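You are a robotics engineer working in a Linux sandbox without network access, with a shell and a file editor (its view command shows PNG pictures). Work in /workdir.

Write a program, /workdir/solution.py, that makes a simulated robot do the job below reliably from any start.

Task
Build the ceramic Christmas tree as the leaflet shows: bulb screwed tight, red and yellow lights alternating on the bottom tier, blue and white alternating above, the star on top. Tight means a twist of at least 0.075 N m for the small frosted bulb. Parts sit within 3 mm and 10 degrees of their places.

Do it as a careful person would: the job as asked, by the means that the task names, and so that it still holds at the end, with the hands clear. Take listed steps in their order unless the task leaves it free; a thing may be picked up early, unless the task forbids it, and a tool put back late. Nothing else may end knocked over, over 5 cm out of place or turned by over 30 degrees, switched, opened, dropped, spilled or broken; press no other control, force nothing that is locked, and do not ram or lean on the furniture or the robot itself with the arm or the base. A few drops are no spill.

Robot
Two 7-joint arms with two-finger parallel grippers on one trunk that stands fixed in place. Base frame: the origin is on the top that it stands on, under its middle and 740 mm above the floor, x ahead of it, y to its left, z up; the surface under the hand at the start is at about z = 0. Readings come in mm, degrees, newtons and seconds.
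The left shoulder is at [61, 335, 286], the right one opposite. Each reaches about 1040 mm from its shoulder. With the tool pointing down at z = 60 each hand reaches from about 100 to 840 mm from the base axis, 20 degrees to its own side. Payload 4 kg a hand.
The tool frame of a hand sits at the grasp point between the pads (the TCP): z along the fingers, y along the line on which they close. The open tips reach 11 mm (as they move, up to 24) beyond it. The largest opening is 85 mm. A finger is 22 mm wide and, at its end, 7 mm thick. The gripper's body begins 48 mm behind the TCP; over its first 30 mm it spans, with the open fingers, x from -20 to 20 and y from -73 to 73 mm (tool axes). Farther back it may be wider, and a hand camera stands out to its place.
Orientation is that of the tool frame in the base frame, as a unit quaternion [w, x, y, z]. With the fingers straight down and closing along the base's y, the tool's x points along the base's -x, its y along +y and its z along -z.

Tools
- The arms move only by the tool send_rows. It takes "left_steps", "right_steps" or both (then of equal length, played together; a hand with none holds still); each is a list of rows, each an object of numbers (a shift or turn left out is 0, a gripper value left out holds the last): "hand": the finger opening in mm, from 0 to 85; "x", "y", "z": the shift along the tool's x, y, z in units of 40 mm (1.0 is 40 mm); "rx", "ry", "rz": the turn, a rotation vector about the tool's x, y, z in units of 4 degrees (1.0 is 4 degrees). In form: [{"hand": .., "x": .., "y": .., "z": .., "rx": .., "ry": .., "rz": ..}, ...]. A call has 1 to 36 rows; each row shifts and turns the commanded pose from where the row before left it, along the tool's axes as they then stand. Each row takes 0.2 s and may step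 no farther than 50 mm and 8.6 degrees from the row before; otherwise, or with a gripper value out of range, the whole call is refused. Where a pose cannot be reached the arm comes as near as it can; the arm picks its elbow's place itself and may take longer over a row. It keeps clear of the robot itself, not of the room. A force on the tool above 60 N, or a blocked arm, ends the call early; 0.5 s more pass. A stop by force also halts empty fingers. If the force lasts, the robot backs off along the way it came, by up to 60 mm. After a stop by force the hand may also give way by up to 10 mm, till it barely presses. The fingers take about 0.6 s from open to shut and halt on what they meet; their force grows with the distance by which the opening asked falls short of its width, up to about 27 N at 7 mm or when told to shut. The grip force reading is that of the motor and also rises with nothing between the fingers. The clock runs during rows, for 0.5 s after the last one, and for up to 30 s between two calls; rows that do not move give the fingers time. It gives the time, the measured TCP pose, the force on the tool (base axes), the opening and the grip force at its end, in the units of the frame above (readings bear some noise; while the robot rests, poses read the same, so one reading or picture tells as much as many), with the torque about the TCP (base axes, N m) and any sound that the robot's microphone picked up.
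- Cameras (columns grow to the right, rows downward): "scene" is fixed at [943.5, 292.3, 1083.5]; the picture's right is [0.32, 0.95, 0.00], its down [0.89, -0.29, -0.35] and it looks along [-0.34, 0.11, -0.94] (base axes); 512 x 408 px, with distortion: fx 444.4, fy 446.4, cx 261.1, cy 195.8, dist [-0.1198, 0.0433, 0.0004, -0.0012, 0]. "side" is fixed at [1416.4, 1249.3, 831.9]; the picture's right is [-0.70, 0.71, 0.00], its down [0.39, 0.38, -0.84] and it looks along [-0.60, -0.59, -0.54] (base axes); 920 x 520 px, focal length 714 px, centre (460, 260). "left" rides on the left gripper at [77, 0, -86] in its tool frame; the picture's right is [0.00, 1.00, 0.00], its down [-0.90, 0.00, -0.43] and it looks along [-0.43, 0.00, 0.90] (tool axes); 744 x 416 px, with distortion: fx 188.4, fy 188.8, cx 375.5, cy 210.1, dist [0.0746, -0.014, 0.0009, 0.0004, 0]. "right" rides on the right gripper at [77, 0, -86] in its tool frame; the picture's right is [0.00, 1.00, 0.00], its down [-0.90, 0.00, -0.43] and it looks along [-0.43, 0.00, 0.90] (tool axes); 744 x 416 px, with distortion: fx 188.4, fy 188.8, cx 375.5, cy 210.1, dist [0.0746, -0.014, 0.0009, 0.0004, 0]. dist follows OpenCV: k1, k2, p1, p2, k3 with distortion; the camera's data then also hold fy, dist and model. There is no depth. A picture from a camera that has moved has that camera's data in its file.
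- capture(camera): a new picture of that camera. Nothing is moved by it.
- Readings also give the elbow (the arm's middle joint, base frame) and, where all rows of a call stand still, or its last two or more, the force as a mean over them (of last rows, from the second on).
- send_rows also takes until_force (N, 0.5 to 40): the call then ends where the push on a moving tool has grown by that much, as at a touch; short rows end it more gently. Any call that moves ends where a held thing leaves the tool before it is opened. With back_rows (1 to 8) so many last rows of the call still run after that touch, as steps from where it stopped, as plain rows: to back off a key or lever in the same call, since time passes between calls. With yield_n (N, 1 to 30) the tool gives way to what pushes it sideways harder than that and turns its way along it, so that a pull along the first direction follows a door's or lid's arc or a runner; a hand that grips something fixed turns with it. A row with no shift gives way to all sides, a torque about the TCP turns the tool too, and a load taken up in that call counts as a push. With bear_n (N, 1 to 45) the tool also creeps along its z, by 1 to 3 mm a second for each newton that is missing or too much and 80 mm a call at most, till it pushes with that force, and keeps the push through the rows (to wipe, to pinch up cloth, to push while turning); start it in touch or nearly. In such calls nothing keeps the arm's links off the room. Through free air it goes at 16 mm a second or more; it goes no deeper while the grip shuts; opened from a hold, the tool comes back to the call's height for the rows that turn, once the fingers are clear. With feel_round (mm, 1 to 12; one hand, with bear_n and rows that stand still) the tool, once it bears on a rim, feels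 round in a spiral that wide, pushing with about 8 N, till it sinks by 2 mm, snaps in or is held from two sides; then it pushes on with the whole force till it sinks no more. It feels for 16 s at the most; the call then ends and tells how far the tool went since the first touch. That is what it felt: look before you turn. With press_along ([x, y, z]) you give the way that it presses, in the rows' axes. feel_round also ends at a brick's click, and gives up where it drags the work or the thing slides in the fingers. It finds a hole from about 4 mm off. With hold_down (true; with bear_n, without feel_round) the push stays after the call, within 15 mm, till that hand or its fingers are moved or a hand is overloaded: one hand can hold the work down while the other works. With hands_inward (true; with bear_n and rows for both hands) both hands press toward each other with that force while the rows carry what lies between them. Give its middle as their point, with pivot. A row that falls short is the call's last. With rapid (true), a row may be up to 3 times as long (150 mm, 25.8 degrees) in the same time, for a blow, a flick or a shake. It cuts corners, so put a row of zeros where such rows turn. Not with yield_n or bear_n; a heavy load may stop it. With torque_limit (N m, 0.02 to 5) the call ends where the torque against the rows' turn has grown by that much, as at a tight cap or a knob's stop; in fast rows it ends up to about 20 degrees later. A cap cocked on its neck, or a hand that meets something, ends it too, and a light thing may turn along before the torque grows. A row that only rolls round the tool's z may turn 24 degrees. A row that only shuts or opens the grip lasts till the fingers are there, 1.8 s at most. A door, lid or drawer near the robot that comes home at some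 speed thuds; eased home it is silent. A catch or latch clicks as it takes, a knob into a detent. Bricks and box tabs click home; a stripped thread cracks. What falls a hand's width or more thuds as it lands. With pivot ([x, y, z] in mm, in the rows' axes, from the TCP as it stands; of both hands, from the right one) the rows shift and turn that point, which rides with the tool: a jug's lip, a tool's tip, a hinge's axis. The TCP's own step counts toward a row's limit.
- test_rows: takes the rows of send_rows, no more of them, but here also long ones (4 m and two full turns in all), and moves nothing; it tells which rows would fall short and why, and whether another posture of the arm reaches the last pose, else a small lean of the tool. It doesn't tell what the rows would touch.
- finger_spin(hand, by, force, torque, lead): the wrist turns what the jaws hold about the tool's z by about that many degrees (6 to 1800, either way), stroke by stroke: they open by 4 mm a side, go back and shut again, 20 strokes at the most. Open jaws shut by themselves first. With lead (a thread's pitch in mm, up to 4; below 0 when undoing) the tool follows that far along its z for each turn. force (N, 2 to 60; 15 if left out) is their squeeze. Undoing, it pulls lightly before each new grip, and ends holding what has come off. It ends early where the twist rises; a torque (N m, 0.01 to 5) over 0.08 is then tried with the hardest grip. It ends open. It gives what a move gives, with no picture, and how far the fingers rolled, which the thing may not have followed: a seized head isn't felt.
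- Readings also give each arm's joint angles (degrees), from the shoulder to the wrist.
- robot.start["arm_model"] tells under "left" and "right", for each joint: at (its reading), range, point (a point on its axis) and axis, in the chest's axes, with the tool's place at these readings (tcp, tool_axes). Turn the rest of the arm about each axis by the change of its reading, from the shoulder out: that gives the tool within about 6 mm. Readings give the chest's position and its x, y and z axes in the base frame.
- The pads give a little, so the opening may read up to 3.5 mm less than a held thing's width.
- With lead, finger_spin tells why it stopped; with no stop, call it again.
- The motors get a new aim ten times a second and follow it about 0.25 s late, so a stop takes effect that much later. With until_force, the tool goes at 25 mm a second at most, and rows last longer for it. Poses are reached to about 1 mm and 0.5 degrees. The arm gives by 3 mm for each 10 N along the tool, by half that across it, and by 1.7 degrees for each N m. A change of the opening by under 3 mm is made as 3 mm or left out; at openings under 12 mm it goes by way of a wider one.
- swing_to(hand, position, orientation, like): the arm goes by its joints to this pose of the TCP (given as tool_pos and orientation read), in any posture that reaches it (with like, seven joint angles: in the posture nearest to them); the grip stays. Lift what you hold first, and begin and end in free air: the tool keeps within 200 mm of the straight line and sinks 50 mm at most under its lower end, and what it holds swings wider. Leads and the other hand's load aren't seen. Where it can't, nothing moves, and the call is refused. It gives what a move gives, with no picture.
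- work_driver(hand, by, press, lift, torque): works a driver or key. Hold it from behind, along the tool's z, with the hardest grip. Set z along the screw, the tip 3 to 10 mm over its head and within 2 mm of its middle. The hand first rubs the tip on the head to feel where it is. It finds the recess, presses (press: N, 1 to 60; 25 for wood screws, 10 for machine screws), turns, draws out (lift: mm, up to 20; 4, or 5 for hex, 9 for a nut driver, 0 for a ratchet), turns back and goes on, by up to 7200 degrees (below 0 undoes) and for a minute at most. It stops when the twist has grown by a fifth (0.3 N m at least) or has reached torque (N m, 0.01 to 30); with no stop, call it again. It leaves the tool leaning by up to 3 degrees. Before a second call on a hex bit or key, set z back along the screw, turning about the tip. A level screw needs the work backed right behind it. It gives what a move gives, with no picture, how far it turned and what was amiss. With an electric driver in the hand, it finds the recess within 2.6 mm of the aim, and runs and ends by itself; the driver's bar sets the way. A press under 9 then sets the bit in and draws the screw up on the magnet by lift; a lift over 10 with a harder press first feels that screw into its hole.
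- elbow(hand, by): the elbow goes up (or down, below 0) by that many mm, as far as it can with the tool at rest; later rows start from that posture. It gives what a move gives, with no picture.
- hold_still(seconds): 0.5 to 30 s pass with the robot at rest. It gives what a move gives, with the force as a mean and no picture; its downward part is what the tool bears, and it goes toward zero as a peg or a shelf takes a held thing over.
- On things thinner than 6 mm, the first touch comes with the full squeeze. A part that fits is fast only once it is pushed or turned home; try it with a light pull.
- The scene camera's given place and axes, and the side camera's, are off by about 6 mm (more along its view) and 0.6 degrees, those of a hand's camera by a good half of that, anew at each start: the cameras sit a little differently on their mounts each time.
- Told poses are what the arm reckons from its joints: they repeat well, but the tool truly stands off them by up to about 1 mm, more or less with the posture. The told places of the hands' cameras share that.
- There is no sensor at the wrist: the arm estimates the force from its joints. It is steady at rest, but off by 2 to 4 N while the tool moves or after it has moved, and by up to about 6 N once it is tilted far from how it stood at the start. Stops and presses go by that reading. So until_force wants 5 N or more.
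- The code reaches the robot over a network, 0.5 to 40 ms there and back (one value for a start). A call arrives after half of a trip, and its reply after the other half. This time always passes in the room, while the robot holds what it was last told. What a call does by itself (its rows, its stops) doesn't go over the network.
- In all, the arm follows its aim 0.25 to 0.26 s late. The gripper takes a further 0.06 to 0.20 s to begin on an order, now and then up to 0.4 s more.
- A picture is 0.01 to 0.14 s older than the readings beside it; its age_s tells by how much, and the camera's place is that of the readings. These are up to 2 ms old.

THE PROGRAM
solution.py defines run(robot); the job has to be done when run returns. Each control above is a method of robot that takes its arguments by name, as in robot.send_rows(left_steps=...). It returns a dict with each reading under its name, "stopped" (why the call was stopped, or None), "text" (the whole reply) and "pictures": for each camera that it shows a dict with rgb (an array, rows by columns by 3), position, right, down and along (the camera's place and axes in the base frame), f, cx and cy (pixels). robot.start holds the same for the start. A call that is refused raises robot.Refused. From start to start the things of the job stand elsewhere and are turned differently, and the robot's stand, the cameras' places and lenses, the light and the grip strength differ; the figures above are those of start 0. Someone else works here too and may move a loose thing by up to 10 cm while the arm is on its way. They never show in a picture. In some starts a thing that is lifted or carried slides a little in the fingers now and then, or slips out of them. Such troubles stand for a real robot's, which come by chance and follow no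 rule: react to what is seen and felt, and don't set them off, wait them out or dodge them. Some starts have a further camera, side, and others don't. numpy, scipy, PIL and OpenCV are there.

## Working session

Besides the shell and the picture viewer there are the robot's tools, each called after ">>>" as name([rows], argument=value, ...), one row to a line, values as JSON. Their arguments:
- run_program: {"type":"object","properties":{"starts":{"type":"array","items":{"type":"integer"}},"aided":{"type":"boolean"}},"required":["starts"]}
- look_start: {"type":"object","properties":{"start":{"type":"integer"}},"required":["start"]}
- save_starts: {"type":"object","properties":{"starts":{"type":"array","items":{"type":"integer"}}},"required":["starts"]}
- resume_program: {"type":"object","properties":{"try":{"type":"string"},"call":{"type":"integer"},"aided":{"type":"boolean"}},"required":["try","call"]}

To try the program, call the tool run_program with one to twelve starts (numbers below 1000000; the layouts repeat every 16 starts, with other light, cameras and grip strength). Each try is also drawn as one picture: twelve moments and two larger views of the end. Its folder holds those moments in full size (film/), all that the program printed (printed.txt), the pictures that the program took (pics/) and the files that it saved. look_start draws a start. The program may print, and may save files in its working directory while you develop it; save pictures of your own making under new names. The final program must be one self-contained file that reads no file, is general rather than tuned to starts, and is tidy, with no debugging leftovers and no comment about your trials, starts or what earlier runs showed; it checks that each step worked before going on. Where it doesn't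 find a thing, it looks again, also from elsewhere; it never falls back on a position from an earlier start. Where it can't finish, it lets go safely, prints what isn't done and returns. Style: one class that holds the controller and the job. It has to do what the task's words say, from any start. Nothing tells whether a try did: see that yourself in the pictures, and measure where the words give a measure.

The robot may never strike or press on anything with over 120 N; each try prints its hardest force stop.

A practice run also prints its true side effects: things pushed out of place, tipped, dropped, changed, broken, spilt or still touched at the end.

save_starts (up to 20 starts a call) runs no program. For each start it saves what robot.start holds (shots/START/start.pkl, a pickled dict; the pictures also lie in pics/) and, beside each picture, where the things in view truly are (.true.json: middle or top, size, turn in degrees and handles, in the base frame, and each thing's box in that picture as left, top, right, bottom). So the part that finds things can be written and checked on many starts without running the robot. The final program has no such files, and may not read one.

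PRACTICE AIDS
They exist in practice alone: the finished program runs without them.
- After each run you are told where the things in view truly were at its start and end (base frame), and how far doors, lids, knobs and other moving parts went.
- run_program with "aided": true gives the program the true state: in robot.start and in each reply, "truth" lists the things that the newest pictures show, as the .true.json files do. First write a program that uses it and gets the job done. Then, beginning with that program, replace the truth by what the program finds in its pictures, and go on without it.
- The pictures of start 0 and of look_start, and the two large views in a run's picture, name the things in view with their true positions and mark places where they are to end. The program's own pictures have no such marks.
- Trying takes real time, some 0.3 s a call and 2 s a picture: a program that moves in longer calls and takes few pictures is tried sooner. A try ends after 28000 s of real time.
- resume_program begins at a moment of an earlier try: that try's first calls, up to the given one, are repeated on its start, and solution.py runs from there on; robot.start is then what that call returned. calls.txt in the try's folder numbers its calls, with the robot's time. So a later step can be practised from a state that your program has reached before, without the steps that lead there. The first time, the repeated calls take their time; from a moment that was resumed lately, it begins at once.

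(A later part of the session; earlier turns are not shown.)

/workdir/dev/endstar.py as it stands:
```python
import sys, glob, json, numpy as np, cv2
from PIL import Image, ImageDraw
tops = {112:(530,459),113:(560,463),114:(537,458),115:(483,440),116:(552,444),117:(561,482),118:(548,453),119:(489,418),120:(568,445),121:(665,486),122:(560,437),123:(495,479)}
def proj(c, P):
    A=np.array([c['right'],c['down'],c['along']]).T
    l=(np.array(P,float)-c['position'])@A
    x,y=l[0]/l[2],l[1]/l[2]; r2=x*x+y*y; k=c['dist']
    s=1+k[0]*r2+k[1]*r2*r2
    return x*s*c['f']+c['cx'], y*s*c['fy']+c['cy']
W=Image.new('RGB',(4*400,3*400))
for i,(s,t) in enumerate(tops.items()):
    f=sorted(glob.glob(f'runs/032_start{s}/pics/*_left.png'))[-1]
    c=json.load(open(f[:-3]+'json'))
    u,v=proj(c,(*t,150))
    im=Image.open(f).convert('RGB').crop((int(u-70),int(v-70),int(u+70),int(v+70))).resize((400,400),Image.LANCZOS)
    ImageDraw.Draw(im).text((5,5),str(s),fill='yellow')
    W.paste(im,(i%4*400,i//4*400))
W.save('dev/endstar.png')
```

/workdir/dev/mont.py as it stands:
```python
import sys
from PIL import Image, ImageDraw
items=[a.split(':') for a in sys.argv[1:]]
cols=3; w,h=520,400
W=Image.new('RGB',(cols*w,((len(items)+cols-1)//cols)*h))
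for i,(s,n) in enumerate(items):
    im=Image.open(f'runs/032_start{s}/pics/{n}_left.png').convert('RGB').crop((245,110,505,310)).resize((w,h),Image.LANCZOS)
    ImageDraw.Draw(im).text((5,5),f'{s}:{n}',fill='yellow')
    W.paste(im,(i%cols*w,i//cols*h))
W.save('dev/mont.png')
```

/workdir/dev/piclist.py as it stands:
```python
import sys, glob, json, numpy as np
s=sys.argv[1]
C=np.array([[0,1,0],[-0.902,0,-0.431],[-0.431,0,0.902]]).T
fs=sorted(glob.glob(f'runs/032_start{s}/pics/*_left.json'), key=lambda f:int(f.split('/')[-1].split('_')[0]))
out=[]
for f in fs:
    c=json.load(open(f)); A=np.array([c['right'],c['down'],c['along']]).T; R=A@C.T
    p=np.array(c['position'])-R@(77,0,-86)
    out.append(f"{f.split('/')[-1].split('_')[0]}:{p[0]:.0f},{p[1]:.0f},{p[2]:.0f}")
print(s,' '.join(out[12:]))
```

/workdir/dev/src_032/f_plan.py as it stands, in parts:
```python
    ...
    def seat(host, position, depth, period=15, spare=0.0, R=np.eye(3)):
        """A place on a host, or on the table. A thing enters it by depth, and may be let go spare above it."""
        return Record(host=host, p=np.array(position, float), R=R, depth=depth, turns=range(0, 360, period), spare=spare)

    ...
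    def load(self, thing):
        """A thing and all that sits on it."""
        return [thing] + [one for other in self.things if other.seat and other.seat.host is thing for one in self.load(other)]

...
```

>>> run_program(starts=[134,136,137,138,139,140,141,142,143,144,145,146])

```text
start 134: the program ran to its end; ended at 743 s after 455 calls; force stops 0; side effects: none; picture: runs/036_start134/film.png
truly, at the start (base frame, mm): white tree base middle [548.0, 454.0, 23.0], turned 84.0 degrees; large tree tier middle [605.0, 82.0, 31.0], turned -168.0 degrees; red peg light middle [424.0, 367.0, 18.0], turned 71.0 degrees; yellow peg light middle [408.0, 550.0, 18.0], turned -34.0 degrees; red peg light middle [409.0, 499.0, 18.0], turned 142.0 degrees; yellow peg light middle [637.0, 396.0, 18.0], turned 64.0 degrees; red peg light middle [473.0, 667.0, 18.0], turned 38.0 degrees; yellow peg light middle [703.0, 759.0, 18.0], turned -134.0 degrees; medium tree tier middle [618.0, 291.0, 29.0], turned 72.0 degrees; blue peg light middle [488.0, 556.0, 18.0], turned -159.0 degrees; white peg light middle [446.0, 589.0, 18.0], turned -84.0 degrees; blue peg light middle [475.0, 769.0, 18.0], turned 52.0 degrees; white peg light middle [651.0, 470.0, 18.0], turned -70.0 degrees; blue peg light middle [711.0, 850.0, 18.0], turned -65.0 degrees; white peg light middle [655.0, 856.0, 18.0], turned 17.0 degrees; pointed tree top middle [469.0, 249.0, 31.0], turned 106.0 degrees
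truly, at the end (base frame, mm): white tree base middle [548.0, 454.0, 23.0], turned 83.0 degrees; large tree tier middle [548.0, 454.0, 63.0], turned -166.0 degrees; red peg light middle [529.0, 385.0, 60.0], turned -171.0 degrees; yellow peg light middle [480.0, 436.0, 60.0], turned 12.0 degrees; red peg light middle [499.0, 505.0, 60.0], turned 66.0 degrees; yellow peg light middle [598.0, 403.0, 60.0], turned 49.0 degrees; red peg light middle [617.0, 471.0, 60.0], turned -22.0 degrees; yellow peg light middle [567.0, 522.0, 60.0], turned -74.0 degrees; medium tree tier middle [547.0, 453.0, 107.0], turned 74.0 degrees; blue peg light middle [597.0, 465.0, 106.0], turned -115.0 degrees; white peg light middle [562.0, 501.0, 106.0], turned -101.0 degrees; blue peg light middle [512.0, 490.0, 106.0], turned 170.0 degrees; white peg light middle [498.0, 441.0, 106.0], turned 19.0 degrees; blue peg light middle [533.0, 403.0, 106.0], turned -35.0 degrees; white peg light middle [582.0, 416.0, 106.0], turned -76.0 degrees; pointed tree top middle [548.0, 454.0, 152.0], turned 104.0 degrees
The tree is built.

start 136: the program ran to its end; ended at 710 s after 443 calls; force stops 0; side effects: none; picture: runs/036_start136/film.png
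truly, at the start (base frame, mm): white tree base middle [568.0, 443.0, 23.0], turned 78.0 degrees; large tree tier middle [542.0, 72.0, 31.0], turned 88.0 degrees; red peg light middle [463.0, 512.0, 18.0], turned -75.0 degrees; yellow peg light middle [450.0, 621.0, 18.0], turned 116.0 degrees; red peg light middle [570.0, 585.0, 18.0], turned 128.0 degrees; yellow peg light middle [694.0, 517.0, 18.0], turned -22.0 degrees; red peg light middle [722.0, 714.0, 18.0], turned 68.0 degrees; yellow peg light middle [743.0, 549.0, 18.0], turned -92.0 degrees; medium tree tier middle [636.0, 255.0, 29.0], turned -37.0 degrees; blue peg light middle [463.0, 704.0, 18.0], turned -38.0 degrees; white peg light middle [543.0, 775.0, 18.0], turned 19.0 degrees; blue peg light middle [606.0, 840.0, 18.0], turned 100.0 degrees; white peg light middle [608.0, 545.0, 18.0], turned -4.0 degrees; blue peg light middle [728.0, 652.0, 18.0], turned 121.0 degrees; white peg light middle [635.0, 810.0, 18.0], turned 151.0 degrees; pointed tree top middle [489.0, 291.0, 31.0], turned 89.0 degrees
truly, at the end (base frame, mm): white tree base middle [568.0, 442.0, 23.0], turned 78.0 degrees; large tree tier middle [569.0, 442.0, 63.0], turned 89.0 degrees; red peg light middle [630.0, 405.0, 60.0], turned -75.0 degrees; yellow peg light middle [508.0, 478.0, 60.0], turned -4.0 degrees; red peg light middle [571.0, 512.0, 60.0], turned 67.0 degrees; yellow peg light middle [631.0, 476.0, 60.0], turned -22.0 degrees; red peg light middle [507.0, 407.0, 60.0], turned -83.0 degrees; yellow peg light middle [568.0, 371.0, 60.0], turned 148.0 degrees; medium tree tier middle [569.0, 441.0, 107.0], turned -32.0 degrees; blue peg light middle [613.0, 414.0, 106.0], turned -160.0 degrees; white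 peg light middle [527.0, 468.0, 106.0], turned 77.0 degrees; blue peg light middle [525.0, 417.0, 106.0], turned -143.0 degrees; white peg light middle [568.0, 389.0, 106.0], turned -21.0 degrees; blue peg light middle [571.0, 491.0, 106.0], turned 180.0 degrees; white peg light middle [615.0, 464.0, 106.0], turned 104.0 degrees; pointed tree top middle [569.0, 441.0, 152.0], turned 88.0 degrees
The tree is built.

start 137: the program ran to its end; ended at 783 s after 488 calls; force stops 0; side effects: none; picture: runs/036_start137/film.png
truly, at the start (base frame, mm): white tree base middle [667.0, 485.0, 23.0], turned -7.0 degrees; large tree tier middle [542.0, 93.0, 31.0], turned -101.0 degrees; red peg light middle [525.0, 488.0, 18.0], turned 71.0 degrees; yellow peg light middle [582.0, 862.0, 18.0], turned 23.0 degrees; red peg light middle [445.0, 578.0, 18.0], turned 105.0 degrees; yellow peg light middle [576.0, 460.0, 18.0], turned 21.0 degrees; red peg light middle [631.0, 858.0, 18.0], turned 147.0 degrees; yellow peg light middle [742.0, 639.0, 18.0], turned 87.0 degrees; medium tree tier middle [626.0, 307.0, 29.0], turned -10.0 degrees; blue peg light middle [405.0, 396.0, 18.0], turned 9.0 degrees; white peg light middle [432.0, 513.0, 18.0], turned 135.0 degrees; blue peg light middle [555.0, 781.0, 18.0], turned -22.0 degrees; white peg light middle [433.0, 708.0, 18.0], turned -7.0 degrees; blue peg light middle [706.0, 753.0, 18.0], turned -27.0 degrees; white peg light middle [710.0, 575.0, 18.0], turned 177.0 degrees; pointed tree top middle [479.0, 356.0, 31.0], turned 169.0 degrees
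truly, at the end (base frame, mm): white tree base middle [667.0, 485.0, 23.0], turned -7.0 degrees; large tree tier middle [666.0, 485.0, 63.0], turned -105.0 degrees; red peg light middle [716.0, 436.0, 60.0], turned 117.0 degrees; yellow peg light middle [615.0, 536.0, 60.0], turned 112.0 degrees; red peg light middle [597.0, 467.0, 60.0], turned 163.0 degrees; yellow peg light middle [648.0, 417.0, 60.0], turned 145.0 degrees; red peg light middle [684.0, 554.0, 60.0], turned -132.0 degrees; yellow peg light middle [734.0, 504.0, 60.0], turned 72.0 degrees; medium tree tier middle [666.0, 485.0, 107.0], turned -44.0 degrees; blue peg light middle [679.0, 534.0, 106.0], turned -5.0 degrees; white peg light middle [716.0, 499.0, 106.0], turned 65.0 degrees; blue peg light middle [617.0, 471.0, 106.0], turned 53.0 degrees; white peg light middle [630.0, 520.0, 106.0], turned -67.0 degrees; blue peg light middle [703.0, 450.0, 106.0], turned -85.0 degrees; white peg light middle [653.0, 436.0, 106.0], turned 148.0 degrees; pointed tree top middle [665.0, 485.0, 152.0], turned 166.0 degrees
The tree is built.

start 138: the program ran to its end; ended at 748 s after 467 calls; force stops 0; side effects: none; picture: runs/036_start138/film.png
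truly, at the start (base frame, mm): white tree base middle [561.0, 436.0, 23.0], turned 83.0 degrees; large tree tier middle [596.0, 78.0, 31.0], turned -173.0 degrees; red peg light middle [510.0, 794.0, 18.0], turned 17.0 degrees; yellow peg light middle [584.0, 522.0, 18.0], turned 32.0 degrees; red peg light middle [705.0, 663.0, 18.0], turned -125.0 degrees; yellow peg light middle [614.0, 843.0, 18.0], turned -56.0 degrees; red peg light middle [692.0, 471.0, 18.0], turned 0.0 degrees; yellow peg light middle [573.0, 765.0, 18.0], turned 118.0 degrees; medium tree tier middle [609.0, 249.0, 29.0], turned -8.0 degrees; blue peg light middle [728.0, 694.0, 18.0], turned 118.0 degrees; white peg light middle [439.0, 706.0, 18.0], turned 13.0 degrees; blue peg light middle [629.0, 805.0, 18.0], turned -176.0 degrees; white peg light middle [427.0, 612.0, 18.0], turned -144.0 degrees; blue peg light middle [472.0, 586.0, 18.0], turned 76.0 degrees; white peg light middle [466.0, 759.0, 18.0], turned 71.0 degrees; pointed tree top middle [450.0, 242.0, 31.0], turned -130.0 degrees
truly, at the end (base frame, mm): white tree base middle [561.0, 436.0, 23.0], turned 82.0 degrees; large tree tier middle [561.0, 436.0, 63.0], turned -180.0 degrees; red peg light middle [490.0, 436.0, 60.0], turned -42.0 degrees; yellow peg light middle [526.0, 375.0, 60.0], turned -43.0 degrees; red peg light middle [597.0, 498.0, 60.0], turned -94.0 degrees; yellow peg light middle [526.0, 498.0, 60.0], turned 49.0 degrees; red peg light middle [596.0, 375.0, 60.0], turned 60.0 degrees; yellow peg light middle [632.0, 437.0, 60.0], turned 134.0 degrees; medium tree tier middle [560.0, 437.0, 107.0], turned 1.0 degrees; blue peg light middle [587.0, 393.0, 106.0], turned -1.0 degrees; white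 peg light middle [611.0, 437.0, 106.0], turned -106.0 degrees; blue peg light middle [509.0, 436.0, 106.0], turned -85.0 degrees; white peg light middle [534.0, 481.0, 106.0], turned -129.0 degrees; blue peg light middle [585.0, 481.0, 106.0], turned 61.0 degrees; white peg light middle [536.0, 392.0, 106.0], turned 132.0 degrees; pointed tree top middle [561.0, 436.0, 152.0], turned -119.0 degrees
The tree is built.

start 139: the program ran to its end; ended at 867 s after 563 calls; force stops 0; side effects: none; picture: runs/036_start139/film.png
truly, at the start (base frame, mm): white tree base middle [494.0, 479.0, 23.0], turned -170.0 degrees; large tree tier middle [585.0, 79.0, 31.0], turned -103.0 degrees; red peg light middle [694.0, 451.0, 18.0], turned -37.0 degrees; yellow peg light middle [627.0, 520.0, 18.0], turned 88.0 degrees; red peg light middle [649.0, 444.0, 18.0], turned -14.0 degrees; yellow peg light middle [401.0, 512.0, 18.0], turned -143.0 degrees; red peg light middle [580.0, 849.0, 18.0], turned 134.0 degrees; yellow peg light middle [640.0, 542.0, 6.0], turned 176.0 degrees; medium tree tier middle [631.0, 298.0, 29.0], turned 78.0 degrees; blue peg light middle [584.0, 701.0, 18.0], turned 125.0 degrees; white peg light middle [563.0, 790.0, 18.0], turned 171.0 degrees; blue peg light middle [695.0, 817.0, 18.0], turned -85.0 degrees; white peg light middle [655.0, 408.0, 18.0], turned -5.0 degrees; blue peg light middle [458.0, 588.0, 18.0], turned -141.0 degrees; white peg light middle [532.0, 573.0, 18.0], turned 104.0 degrees; pointed tree top middle [480.0, 245.0, 31.0], turned 1.0 degrees
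truly, at the end (base frame, mm): white tree base middle [494.0, 478.0, 23.0], turned -171.0 degrees; large tree tier middle [495.0, 478.0, 63.0], turned -105.0 degrees; red peg light middle [476.0, 409.0, 60.0], turned -157.0 degrees; yellow peg light middle [514.0, 546.0, 60.0], turned 58.0 degrees; red peg light middle [564.0, 496.0, 60.0], turned -44.0 degrees; yellow peg light middle [545.0, 427.0, 60.0], turned -14.0 degrees; red peg light middle [445.0, 528.0, 60.0], turned -120.0 degrees; yellow peg light middle [426.0, 460.0, 60.0], turned 108.0 degrees; medium tree tier middle [496.0, 477.0, 107.0], turned 77.0 degrees; blue peg light middle [459.0, 512.0, 106.0], turned -99.0 degrees; white peg light middle [533.0, 443.0, 106.0], turned 53.0 degrees; blue peg light middle [485.0, 428.0, 106.0], turned 126.0 degrees; white peg light middle [507.0, 526.0, 106.0], turned -49.0 degrees; blue peg light middle [545.0, 492.0, 106.0], turned -79.0 degrees; white peg light middle [448.0, 463.0, 106.0], turned 179.0 degrees; pointed tree top middle [497.0, 477.0, 152.0], turned 47.0 degrees
Trouble: the bulb didn't come between the fingers.
Trouble: the top slipped out of the fingers.
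The tree is built.

start 140: the program ran to its end; ended at 707 s after 431 calls; force stops 0; side effects: none; picture: runs/036_start140/film.png
truly, at the start (base frame, mm): white tree base middle [519.0, 465.0, 23.0], turned -92.0 degrees; large tree tier middle [596.0, 77.0, 31.0], turned 175.0 degrees; red peg light middle [711.0, 835.0, 18.0], turned -1.0 degrees; yellow peg light middle [676.0, 401.0, 18.0], turned -76.0 degrees; red peg light middle [456.0, 714.0, 18.0], turned 18.0 degrees; yellow peg light middle [726.0, 514.0, 18.0], turned 92.0 degrees; red peg light middle [703.0, 550.0, 18.0], turned 2.0 degrees; yellow peg light middle [670.0, 549.0, 18.0], turned -59.0 degrees; medium tree tier middle [575.0, 283.0, 29.0], turned 178.0 degrees; blue peg light middle [461.0, 635.0, 18.0], turned -40.0 degrees; white peg light middle [681.0, 470.0, 18.0], turned -79.0 degrees; blue peg light middle [442.0, 678.0, 18.0], turned -19.0 degrees; white peg light middle [546.0, 581.0, 18.0], turned 61.0 degrees; blue peg light middle [723.0, 760.0, 18.0], turned -63.0 degrees; white peg light middle [552.0, 819.0, 18.0], turned 175.0 degrees; pointed tree top middle [455.0, 236.0, 31.0], turned -93.0 degrees
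truly, at the end (base frame, mm): white tree base middle [519.0, 465.0, 23.0], turned -92.0 degrees; large tree tier middle [519.0, 466.0, 63.0], turned -180.0 degrees; red peg light middle [484.0, 403.0, 60.0], turned -136.0 degrees; yellow peg light middle [555.0, 527.0, 60.0], turned -47.0 degrees; red peg light middle [590.0, 466.0, 60.0], turned 2.0 degrees; yellow peg light middle [449.0, 465.0, 60.0], turned -162.0 degrees; red peg light middle [484.0, 527.0, 60.0], turned 122.0 degrees; yellow peg light middle [555.0, 405.0, 60.0], turned -178.0 degrees; medium tree tier middle [519.0, 467.0, 107.0], turned -180.0 degrees; blue peg light middle [571.0, 468.0, 106.0], turned -8.0 degrees; white peg light middle [545.0, 423.0, 106.0], turned 148.0 degrees; blue peg light middle [494.0, 511.0, 106.0], turned -78.0 degrees; white peg light middle [544.0, 511.0, 106.0], turned 168.0 degrees; blue peg light middle [494.0, 423.0, 106.0], turned 163.0 degrees; white peg light middle [469.0, 466.0, 106.0], turned -109.0 degrees; pointed tree top middle [519.0, 465.0, 152.0], turned -60.0 degrees
Trouble: the medium isn't where it was.
The tree is built.

start 141: the program ran to its end; ended at 745 s after 472 calls; force stops 0; side effects: none; picture: runs/036_start141/film.png
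truly, at the start (base frame, mm): white tree base middle [522.0, 434.0, 23.0], turned -93.0 degrees; large tree tier middle [621.0, 85.0, 31.0], turned 86.0 degrees; red peg light middle [576.0, 831.0, 18.0], turned -79.0 degrees; yellow peg light middle [442.0, 577.0, 18.0], turned -121.0 degrees; red peg light middle [557.0, 537.0, 18.0], turned -4.0 degrees; yellow peg light middle [420.0, 643.0, 18.0], turned 110.0 degrees; red peg light middle [721.0, 465.0, 18.0], turned -8.0 degrees; yellow peg light middle [536.0, 584.0, 18.0], turned 79.0 degrees; medium tree tier middle [624.0, 267.0, 29.0], turned -26.0 degrees; blue peg light middle [708.0, 838.0, 18.0], turned 21.0 degrees; white peg light middle [705.0, 665.0, 18.0], turned 74.0 degrees; blue peg light middle [563.0, 755.0, 18.0], turned -78.0 degrees; white peg light middle [410.0, 545.0, 18.0], turned 126.0 degrees; blue peg light middle [652.0, 521.0, 18.0], turned -39.0 degrees; white peg light middle [687.0, 618.0, 6.0], turned 100.0 degrees; pointed tree top middle [472.0, 281.0, 31.0], turned -44.0 degrees
truly, at the end (base frame, mm): white tree base middle [522.0, 434.0, 23.0], turned -93.0 degrees; large tree tier middle [521.0, 434.0, 63.0], turned 89.0 degrees; red peg light middle [582.0, 398.0, 60.0], turned 175.0 degrees; yellow peg light middle [460.0, 470.0, 60.0], turned -1.0 degrees; red peg light middle [459.0, 399.0, 60.0], turned -48.0 degrees; yellow peg light middle [520.0, 362.0, 60.0], turned 168.0 degrees; red peg light middle [522.0, 504.0, 60.0], turned 52.0 degrees; yellow peg light middle [583.0, 468.0, 60.0], turned 19.0 degrees; medium tree tier middle [522.0, 434.0, 107.0], turned -30.0 degrees; blue peg light middle [478.0, 409.0, 106.0], turned -146.0 degrees; white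 peg light middle [522.0, 384.0, 106.0], turned 15.0 degrees; blue peg light middle [567.0, 409.0, 106.0], turned -124.0 degrees; white peg light middle [478.0, 459.0, 106.0], turned 97.0 degrees; blue peg light middle [522.0, 485.0, 106.0], turned -10.0 degrees; white peg light middle [566.0, 459.0, 106.0], turned -30.0 degrees; pointed tree top middle [521.0, 434.0, 152.0], turned -30.0 degrees
The tree is built.

start 142: the program ran to its end; ended at 793 s after 499 calls; force stops 0; side effects: none; picture: runs/036_start142/film.png
truly, at the start (base frame, mm): white tree base middle [479.0, 448.0, 23.0], turned -69.0 degrees; large tree tier middle [536.0, 98.0, 31.0], turned -6.0 degrees; red peg light middle [715.0, 612.0, 18.0], turned -103.0 degrees; yellow peg light middle [735.0, 337.0, 18.0], turned -93.0 degrees; red peg light middle [482.0, 758.0, 18.0], turned -57.0 degrees; yellow peg light middle [458.0, 721.0, 18.0], turned -131.0 degrees; red peg light middle [644.0, 516.0, 18.0], turned -101.0 degrees; yellow peg light middle [692.0, 496.0, 18.0], turned 161.0 degrees; medium tree tier middle [626.0, 288.0, 29.0], turned 93.0 degrees; blue peg light middle [550.0, 756.0, 18.0], turned -112.0 degrees; white peg light middle [672.0, 540.0, 6.0], turned -1.0 degrees; blue peg light middle [579.0, 785.0, 6.0], turned -91.0 degrees; white peg light middle [410.0, 598.0, 18.0], turned 39.0 degrees; blue peg light middle [681.0, 829.0, 18.0], turned -50.0 degrees; white peg light middle [589.0, 540.0, 18.0], turned -160.0 degrees; pointed tree top middle [455.0, 256.0, 31.0], turned 94.0 degrees
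truly, at the end (base frame, mm): white tree base middle [479.0, 448.0, 23.0], turned -70.0 degrees; large tree tier middle [480.0, 449.0, 63.0], turned 29.0 degrees; red peg light middle [479.0, 378.0, 60.0], turned 134.0 degrees; yellow peg light middle [482.0, 520.0, 60.0], turned -63.0 degrees; red peg light middle [419.0, 486.0, 60.0], turned 2.0 degrees; yellow peg light middle [418.0, 415.0, 60.0], turned 169.0 degrees; red peg light middle [542.0, 483.0, 60.0], turned -102.0 degrees; yellow peg light middle [541.0, 412.0, 60.0], turned -109.0 degrees; medium tree tier middle [481.0, 449.0, 107.0], turned 28.0 degrees; blue peg light middle [479.0, 398.0, 106.0], turned -160.0 degrees; white peg light middle [483.0, 500.0, 106.0], turned 40.0 degrees; blue peg light middle [526.0, 473.0, 106.0], turned -116.0 degrees; white peg light middle [436.0, 425.0, 106.0], turned 23.0 degrees; blue peg light middle [438.0, 475.0, 106.0], turned 69.0 degrees; white peg light middle [525.0, 422.0, 106.0], turned 139.0 degrees; pointed tree top middle [480.0, 449.0, 152.0], turned 88.0 degrees
The tree is built.

start 143: the program ran to its end; ended at 770 s after 484 calls; force stops 0; side effects: none; picture: runs/036_start143/film.png
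truly, at the start (base frame, mm): white tree base middle [517.0, 467.0, 23.0], turned -90.0 degrees; large tree tier middle [542.0, 97.0, 31.0], turned 145.0 degrees; red peg light middle [541.0, 582.0, 18.0], turned 56.0 degrees; yellow peg light middle [691.0, 508.0, 18.0], turned 150.0 degrees; red peg light middle [431.0, 593.0, 18.0], turned -171.0 degrees; yellow peg light middle [658.0, 835.0, 18.0], turned -22.0 degrees; red peg light middle [481.0, 735.0, 18.0], turned -164.0 degrees; yellow peg light middle [679.0, 473.0, 18.0], turned -88.0 degrees; medium tree tier middle [643.0, 322.0, 29.0], turned 104.0 degrees; blue peg light middle [738.0, 657.0, 18.0], turned -144.0 degrees; white peg light middle [397.0, 511.0, 18.0], turned -101.0 degrees; blue peg light middle [542.0, 839.0, 18.0], turned -101.0 degrees; white peg light middle [581.0, 698.0, 18.0], turned 159.0 degrees; blue peg light middle [624.0, 529.0, 18.0], turned -110.0 degrees; white peg light middle [569.0, 790.0, 18.0], turned 178.0 degrees; pointed tree top middle [457.0, 336.0, 31.0], turned -174.0 degrees
truly, at the end (base frame, mm): white tree base middle [517.0, 467.0, 23.0], turned -90.0 degrees; large tree tier middle [517.0, 467.0, 63.0], turned 166.0 degrees; red peg light middle [468.0, 416.0, 60.0], turned -4.0 degrees; yellow peg light middle [567.0, 518.0, 60.0], turned -90.0 degrees; red peg light middle [498.0, 535.0, 60.0], turned 159.0 degrees; yellow peg light middle [449.0, 485.0, 60.0], turned 98.0 degrees; red peg light middle [586.0, 450.0, 60.0], turned -179.0 degrees; yellow peg light middle [536.0, 399.0, 60.0], turned -73.0 degrees; medium tree tier middle [517.0, 466.0, 107.0], turned 105.0 degrees; blue peg light middle [504.0, 514.0, 106.0], turned -82.0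 degrees; white peg light middle [553.0, 501.0, 106.0], turned -127.0 degrees; blue peg light middle [566.0, 452.0, 106.0], turned 138.0 degrees; white peg light middle [468.0, 478.0, 106.0], turned 144.0 degrees; blue peg light middle [481.0, 429.0, 106.0], turned -125.0 degrees; white peg light middle [531.0, 417.0, 106.0], turned 118.0 degrees; pointed tree top middle [518.0, 467.0, 152.0], turned -164.0 degrees
Trouble: the top isn't where it was.
The tree is built.

start 144: the program ran to its end; ended at 768 s after 481 calls; force stops 0; side effects: none; picture: runs/036_start144/film.png
truly, at the start (base frame, mm): white tree base middle [532.0, 460.0, 23.0], turned 81.0 degrees; large tree tier middle [551.0, 87.0, 31.0], turned 116.0 degrees; red peg light middle [431.0, 517.0, 18.0], turned -16.0 degrees; yellow peg light middle [615.0, 845.0, 18.0], turned -97.0 degrees; red peg light middle [482.0, 579.0, 18.0], turned -79.0 degrees; yellow peg light middle [711.0, 495.0, 18.0], turned 82.0 degrees; red peg light middle [466.0, 783.0, 18.0], turned 57.0 degrees; yellow peg light middle [690.0, 461.0, 18.0], turned 4.0 degrees; medium tree tier middle [648.0, 283.0, 29.0], turned 106.0 degrees; blue peg light middle [534.0, 358.0, 18.0], turned 169.0 degrees; white peg light middle [473.0, 746.0, 18.0], turned 178.0 degrees; blue peg light middle [713.0, 837.0, 18.0], turned -55.0 degrees; white peg light middle [692.0, 649.0, 18.0], turned 158.0 degrees; blue peg light middle [741.0, 545.0, 18.0], turned -157.0 degrees; white peg light middle [741.0, 454.0, 18.0], turned -99.0 degrees; pointed tree top middle [455.0, 273.0, 31.0], turned 47.0 degrees
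truly, at the end (base frame, mm): white tree base middle [532.0, 460.0, 23.0], turned 80.0 degrees; large tree tier middle [532.0, 459.0, 63.0], turned 121.0 degrees; red peg light middle [568.0, 398.0, 60.0], turned -4.0 degrees; yellow peg light middle [497.0, 397.0, 60.0], turned 143.0 degrees; red peg light middle [567.0, 521.0, 60.0], turned -79.0 degrees; yellow peg light middle [496.0, 520.0, 60.0], turned -159.0 degrees; red peg light middle [461.0, 458.0, 60.0], turned -1.0 degrees; yellow peg light middle [604.0, 460.0, 60.0], turned -40.0 degrees; medium tree tier middle [533.0, 458.0, 107.0], turned 123.0 degrees; blue peg light middle [482.0, 456.0, 106.0], turned -117.0 degrees; white peg light middle [509.0, 413.0, 106.0], turned 120.0 degrees; blue peg light middle [561.0, 415.0, 106.0], turned -158.0 degrees; white peg light middle [506.0, 501.0, 106.0], turned -80.0 degrees; blue peg light middle [556.0, 503.0, 106.0], turned -154.0 degrees; white peg light middle [584.0, 461.0, 106.0], turned -50.0 degrees; pointed tree top middle [532.0, 459.0, 152.0], turned 62.0 degrees
The tree is built.

start 145: the program ran to its end; ended at 753 s after 483 calls; force stops 0; side effects: none; picture: runs/036_start145/film.png
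truly, at the start (base frame, mm): white tree base middle [560.0, 461.0, 23.0], turned 96.0 degrees; large tree tier middle [617.0, 107.0, 31.0], turned -88.0 degrees; red peg light middle [465.0, 630.0, 18.0], turned 43.0 degrees; yellow peg light middle [538.0, 805.0, 18.0], turned 15.0 degrees; red peg light middle [650.0, 459.0, 18.0], turned -138.0 degrees; yellow peg light middle [395.0, 511.0, 18.0], turned -179.0 degrees; red peg light middle [574.0, 724.0, 18.0], turned 111.0 degrees; yellow peg light middle [558.0, 564.0, 18.0], turned 171.0 degrees; medium tree tier middle [623.0, 277.0, 29.0], turned 86.0 degrees; blue peg light middle [695.0, 860.0, 18.0], turned 11.0 degrees; white peg light middle [677.0, 549.0, 18.0], turned 69.0 degrees; blue peg light middle [687.0, 588.0, 18.0], turned 141.0 degrees; white peg light middle [693.0, 658.0, 18.0], turned -47.0 degrees; blue peg light middle [719.0, 433.0, 18.0], turned -52.0 degrees; white peg light middle [430.0, 566.0, 18.0], turned 29.0 degrees; pointed tree top middle [460.0, 226.0, 31.0], turned 20.0 degrees
truly, at the end (base frame, mm): white tree base middle [561.0, 461.0, 23.0], turned 95.0 degrees; large tree tier middle [561.0, 462.0, 63.0], turned -90.0 degrees; red peg light middle [561.0, 533.0, 60.0], turned 44.0 degrees; yellow peg light middle [623.0, 497.0, 60.0], turned 74.0 degrees; red peg light middle [623.0, 426.0, 60.0], turned 166.0 degrees; yellow peg light middle [500.0, 497.0, 60.0], turned 137.0 degrees; red peg light middle [500.0, 426.0, 60.0], turned 127.0 degrees; yellow peg light middle [561.0, 391.0, 60.0], turned -118.0 degrees; medium tree tier middle [561.0, 462.0, 107.0], turned 90.0 degrees; blue peg light middle [516.0, 437.0, 106.0], turned -154.0 degrees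; white peg light middle [560.0, 412.0, 106.0], turned 39.0 degrees; blue peg light middle [561.0, 513.0, 106.0], turned -143.0 degrees; white peg light middle [605.0, 488.0, 106.0], turned -17.0 degrees; blue peg light middle [605.0, 437.0, 106.0], turned -112.0 degrees; white peg light middle [517.0, 488.0, 106.0], turned 88.0 degrees; pointed tree top middle [562.0, 462.0, 152.0], turned 30.0 degrees
Trouble: the medium isn't where it was.
The tree is built.

start 146: the program ran to its end; ended at 704 s after 435 calls; force stops 0; side effects: none; picture: runs/036_start146/film.png
truly, at the start (base frame, mm): white tree base middle [537.0, 458.0, 23.0], turned 90.0 degrees; large tree tier middle [530.0, 114.0, 31.0], turned 86.0 degrees; red peg light middle [502.0, 576.0, 18.0], turned -61.0 degrees; yellow peg light middle [568.0, 665.0, 18.0], turned 71.0 degrees; red peg light middle [435.0, 510.0, 18.0], turned -68.0 degrees; yellow peg light middle [457.0, 662.0, 18.0], turned -145.0 degrees; red peg light middle [425.0, 627.0, 18.0], turned -91.0 degrees; yellow peg light middle [454.0, 558.0, 18.0], turned -152.0 degrees; medium tree tier middle [617.0, 297.0, 29.0], turned 77.0 degrees; blue peg light middle [705.0, 429.0, 18.0], turned -159.0 degrees; white peg light middle [734.0, 366.0, 18.0], turned 26.0 degrees; blue peg light middle [704.0, 602.0, 18.0], turned 146.0 degrees; white peg light middle [688.0, 483.0, 18.0], turned -145.0 degrees; blue peg light middle [621.0, 545.0, 18.0], turned -33.0 degrees; white peg light middle [621.0, 832.0, 18.0], turned 49.0 degrees; pointed tree top middle [469.0, 306.0, 31.0], turned 126.0 degrees
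truly, at the end (base frame, mm): white tree base middle [537.0, 458.0, 23.0], turned 88.0 degrees; large tree tier middle [537.0, 459.0, 63.0], turned 91.0 degrees; red peg light middle [598.0, 424.0, 60.0], turned 1.0 degrees; yellow peg light middle [475.0, 494.0, 60.0], turned 27.0 degrees; red peg light middle [536.0, 531.0, 60.0], turned -114.0 degrees; yellow peg light middle [538.0, 388.0, 60.0], turned 156.0 degrees; red peg light middle [476.0, 422.0, 60.0], turned -31.0 degrees; yellow peg light middle [598.0, 495.0, 60.0], turned -151.0 degrees; medium tree tier middle [536.0, 459.0, 107.0], turned 91.0 degrees; blue peg light middle [536.0, 510.0, 106.0], turned -39.0 degrees; white peg light middle [537.0, 408.0, 106.0], turned -93.0 degrees; blue peg light middle [492.0, 432.0, 106.0], turned -4.0 degrees; white peg light middle [580.0, 485.0, 106.0], turned -158.0 degrees; blue peg light middle [580.0, 434.0, 106.0], turned 12.0 degrees; white peg light middle [492.0, 484.0, 106.0], turned 124.0 degrees; pointed tree top middle [537.0, 458.0, 152.0], turned 121.0 degrees
The tree is built.
```

```bash
cd /workdir && cat > dev/tieroff.py <<'EOF'
import sys,pickle,glob,numpy as np
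np.set_printoptions(suppress=True,precision=2,linewidth=200)
par={'large':'base','medium':'large','top':'medium'}
name={'base':'tree base','large':'large tree','medium':'medium tree','top':'tree top'}
out={k:[] for k in par}; finals=[]
for d in sorted(sum((glob.glob(f'runs/{r}_start*') for r in sys.argv[1:]),[])):
    done={}; T={}; prev=None
    for f in sorted(glob.glob(d+'/v*.pkl')):
        D=pickle.load(open(f,'rb'))
        for t in D['truth']:
            for k,n in name.items():
                if n in t['name']: T[k]=np.array(t['centre'][:2])
        th={t.kind:t for t in D['things']}
        for k,p in par.items():
            if k in th and k not in done and th[k].seat and D['held'] is None and prev and prev['held'] is not None and prev['held'].kind==k:
                yaw=np.radians(D['pose'][3]); M=np.array([[np.cos(yaw),np.sin(yaw)],[-np.sin(yaw),np.cos(yaw)]])
                aim=(th[p].R@th[k].seat.p)[:2]
                done[k]=(M,T[k]-T[p],aim,th[p].p[:2]-T[p],(th[p].p-th['base'].p)[:2]-(T[p]-T['base']))
        prev=D
    if len(done)==3:
        for k,(M,o,aim,e,rel) in done.items(): out[k].append(np.r_[M@(o-aim),M@e,M@(T[k]-T[par[k]]-o),M@rel,np.linalg.norm(T[k]-T['base'])])
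for k,v in out.items():
    v=np.array(v); print(k,len(v),'miss(fwd,side) host-err later-shift rel-err dist'); print('  mean',v.mean(0)); print('  std ',v.std(0)); print('  worst',np.sort(v[:,-1])[-6:])
EOF
python3 dev/tieroff.py 022 023 024 026 030 031
```

```text
large 42 miss(fwd,side) host-err later-shift rel-err dist
  mean [-0.25  0.17 -0.11  0.16  0.17 -0.15  0.    0.    0.71]
  std  [0.55 0.5  0.66 0.66 0.66 0.67 0.   0.   0.56]
  worst [1.   1.41 1.41 1.41 1.41 2.  ]
medium 42 miss(fwd,side) host-err later-shift rel-err dist
  mean [ 0.06 -0.07  0.1   0.1   0.03  0.31 -0.16  0.07  1.38]
  std  [0.63 0.68 0.58 0.59 0.8  0.82 0.68 0.59 0.67]
  worst [2.24 2.24 2.24 2.24 2.24 2.83]
top 42 miss(fwd,side) host-err later-shift rel-err dist
  mean [ 0.13  0.1  -0.06  0.11 -0.14  0.03 -0.16 -0.05  1.23]
  std  [0.64 0.75 0.69 0.63 0.47 0.58 0.76 0.74 0.81]
  worst [2.24 2.24 2.24 2.24 3.   3.16]
```

```bash
cd /workdir && T="tops = {134:(548,454),136:(569,441),137:(665,485),138:(561,436),139:(497,477),140:(519,465),141:(521,434),142:(480,449),143:(518,467),144:(532,459),145:(562,462),146:(537,458)}" && for f in endstar endstar2; do sed -i "s/^tops = .*/$T/; s/032_start/036_start/" dev/$f.py; done && sed -i 's/032_start/036_start/' dev/piclist.py dev/mont.py && sed -i 's/4\*400,3\*400/4*280,3*280/; s/(400,400)/(280,280)/; s/i%4\*400,i\/\/4\*400/i%4*280,i\/\/4*280/' dev/endstar.py && python3 dev/endstar.py && python3 dev/endstar2.py | cut -c1-110; python3 dev/piclist.py 139 | cut -c1-330;  python3 dev/piclist.py 139 | rev | cut -c1-330 | rev; for s in 140 143 145; do echo $s $(python3 dev/piclist.py $s | tr ' ' '\n' | grep -E ',(12[2-7])$' | awk -F'[:,]' '$3<400 && ($3<345 || $2<480)' | tr '\n' ' '); done
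```

```text
134 True foot off [-0.2 -0.5 -0.4] middle off [-0.1 -0.3 -0.4] tilt 0.4 seen 0.97
136 True foot off [ 0.8 -0.9 -0.2] middle off [ 0.6 -1.  -0.2] tilt 0.4 seen 0.86
137 True foot off [-1.1 -0.6 -0.1] middle off [-0.9 -0.4 -0.1] tilt 0.5 seen 0.92
138 True foot off [-0.4 -0.3 -0.3] middle off [-0.1 -0.2 -0.3] tilt 0.6 seen 0.86
139 True foot off [-0.6  0.  -0.8] middle off [-0.6 -0.  -0.8] tilt 0.0 seen 0.86
140 True foot off [-0.4  0.9 -0.8] middle off [-0.5  0.7 -0.8] tilt 0.4 seen 0.90
141 True foot off [ 0.8  0.6 -0.7] middle off [ 0.7  0.5 -0.7] tilt 0.2 seen 0.95
142 True foot off [ 0.9 -0.1 -0.5] middle off [ 1.  -0.3 -0.5] tilt 0.5 seen 0.93
143 True foot off [ 0.6 -0.7 -0.7] middle off [ 0.4 -0.8 -0.7] tilt 0.3 seen 0.92
144 True foot off [-0.1 -1.8 -0.7] middle off [-0.1 -2.2 -0.7] tilt 0.7 seen 0.88
145 True foot off [ 0.2 -0.3 -0.5] middle off [ 0.1 -0.4 -0.5] tilt 0.3 seen 0.89
146 True foot off [-0.1  0.3 -0.5] middle off [-0.   0.4 -0.5] tilt 0.2 seen 0.92
139 057:609,710,75 059:602,689,75 064:644,617,74 066:666,613,74 073:429,756,108 082:476,659,165 085:431,712,164 087:430,607,165 093:470,843,84 105:700,509,41 111:699,509,70 116:696,499,82 130:495,459,156 138:495,494,127 143:493,477,145 166:404,513,96 175:647,557,122 181:639,592,99 183:531,572,96 191:648,591,121 198:642,625,98 20
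140 118:596,78,124 261:575,285,123 271:640,258,123 413:454,237,125
143 175:543,97,123 318:643,322,123 463:456,335,125 474:418,380,125
145 180:617,109,123 323:624,278,124 333:651,327,124 471:460,227,125bash: rev: command not found
bash: rev: command not found
Exception ignored on flushing sys.stdout:
BrokenPipeError: [Errno 32] Broken pipe
```

View /workdir/dev/endstar.png

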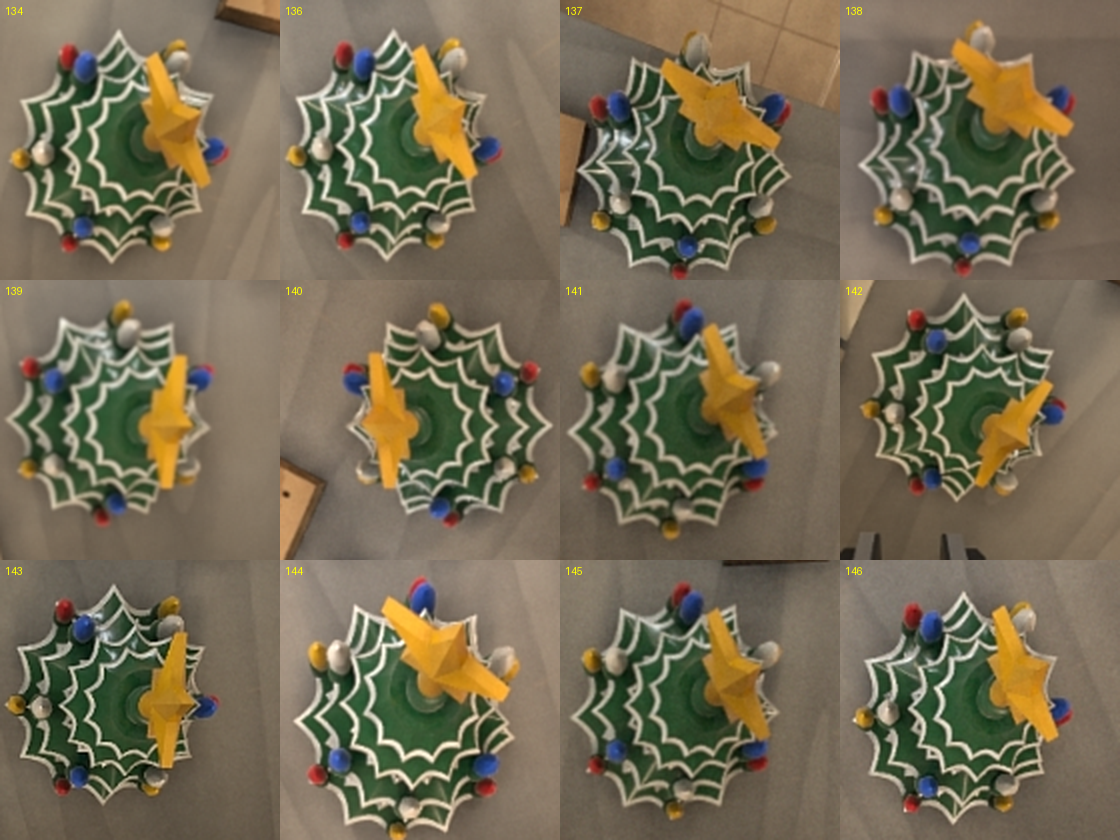

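```bash
cd /workdir && python3 dev/piclist.py 139 | tr ' ' '\n' | tail -20 | head -11 | tr '\n' ' '; python3 - <<'EOF'
from PIL import Image, ImageDraw
import glob
fs=sorted(glob.glob('/workdir/runs/036_start139/pics/*_left.png'))
names=['073','085','093']+[f.split('/')[-1][:3] for f in fs[-18:-15]]
W=Image.new('RGB',(3*440,2*330))
for i,n in enumerate(names):
    im=Image.open(f'/workdir/runs/036_start139/pics/{n}_left.png').convert('RGB').crop((205,55,545,310)).resize((440,330),Image.LANCZOS)
    ImageDraw.Draw(im).text((5,5),n,fill='yellow'); W.paste(im,(i%3*440,i//3*330))
W.save('/workdir/dev/mont.png')
EOF
```

```text
526:492,464,199 534:485,431,172 537:479,244,126 546:555,363,164 548:465,416,165 550:464,310,164 552:478,263,125 561:455,542,264 563:497,476,219 569:497,476,236 572:530,725,121 
```

View /workdir/dev/mont.png

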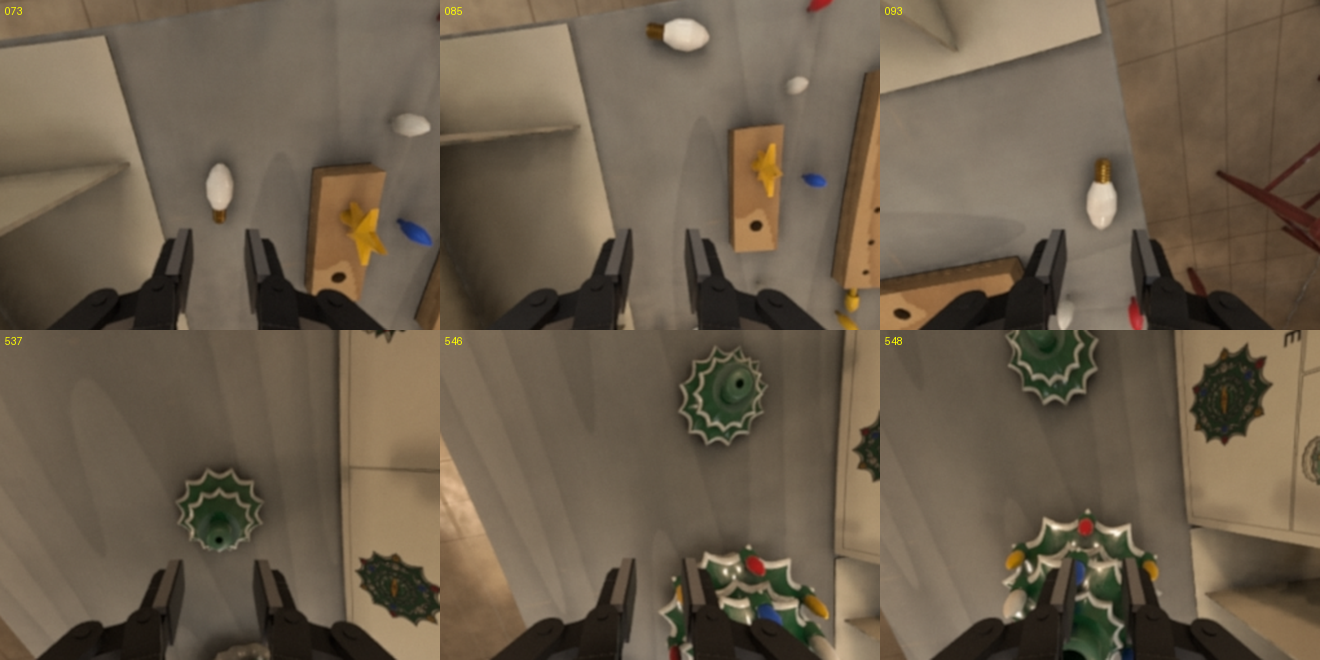

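```bash
cd /workdir && cmp solution.py runs/036_start146/solution.py && echo identical; grep -n -E "open\(|pickle|truth|import |^class |^def |print\(" solution.py | grep -v "^[0-9]*: *#" ; awk 'length>128' solution.py | wc -l
```

```text
identical
7:from functools import lru_cache, partial
8:from itertools import dropwhile, product
9:from types import SimpleNamespace as Record
11:import cv2
12:import numpy as np
13:from scipy.optimize import least_squares
14:from scipy.spatial import ConvexHull
15:from scipy.spatial.transform import Rotation
122:class TreeBuilder:
1467:            print(f"Trouble: {trouble}.")
1479:                print("The tree is built.")
1487:        print("Not done:", ", ".join(name for name, _ in self.open_steps()) + ".")
1490:def run(robot):
0
```

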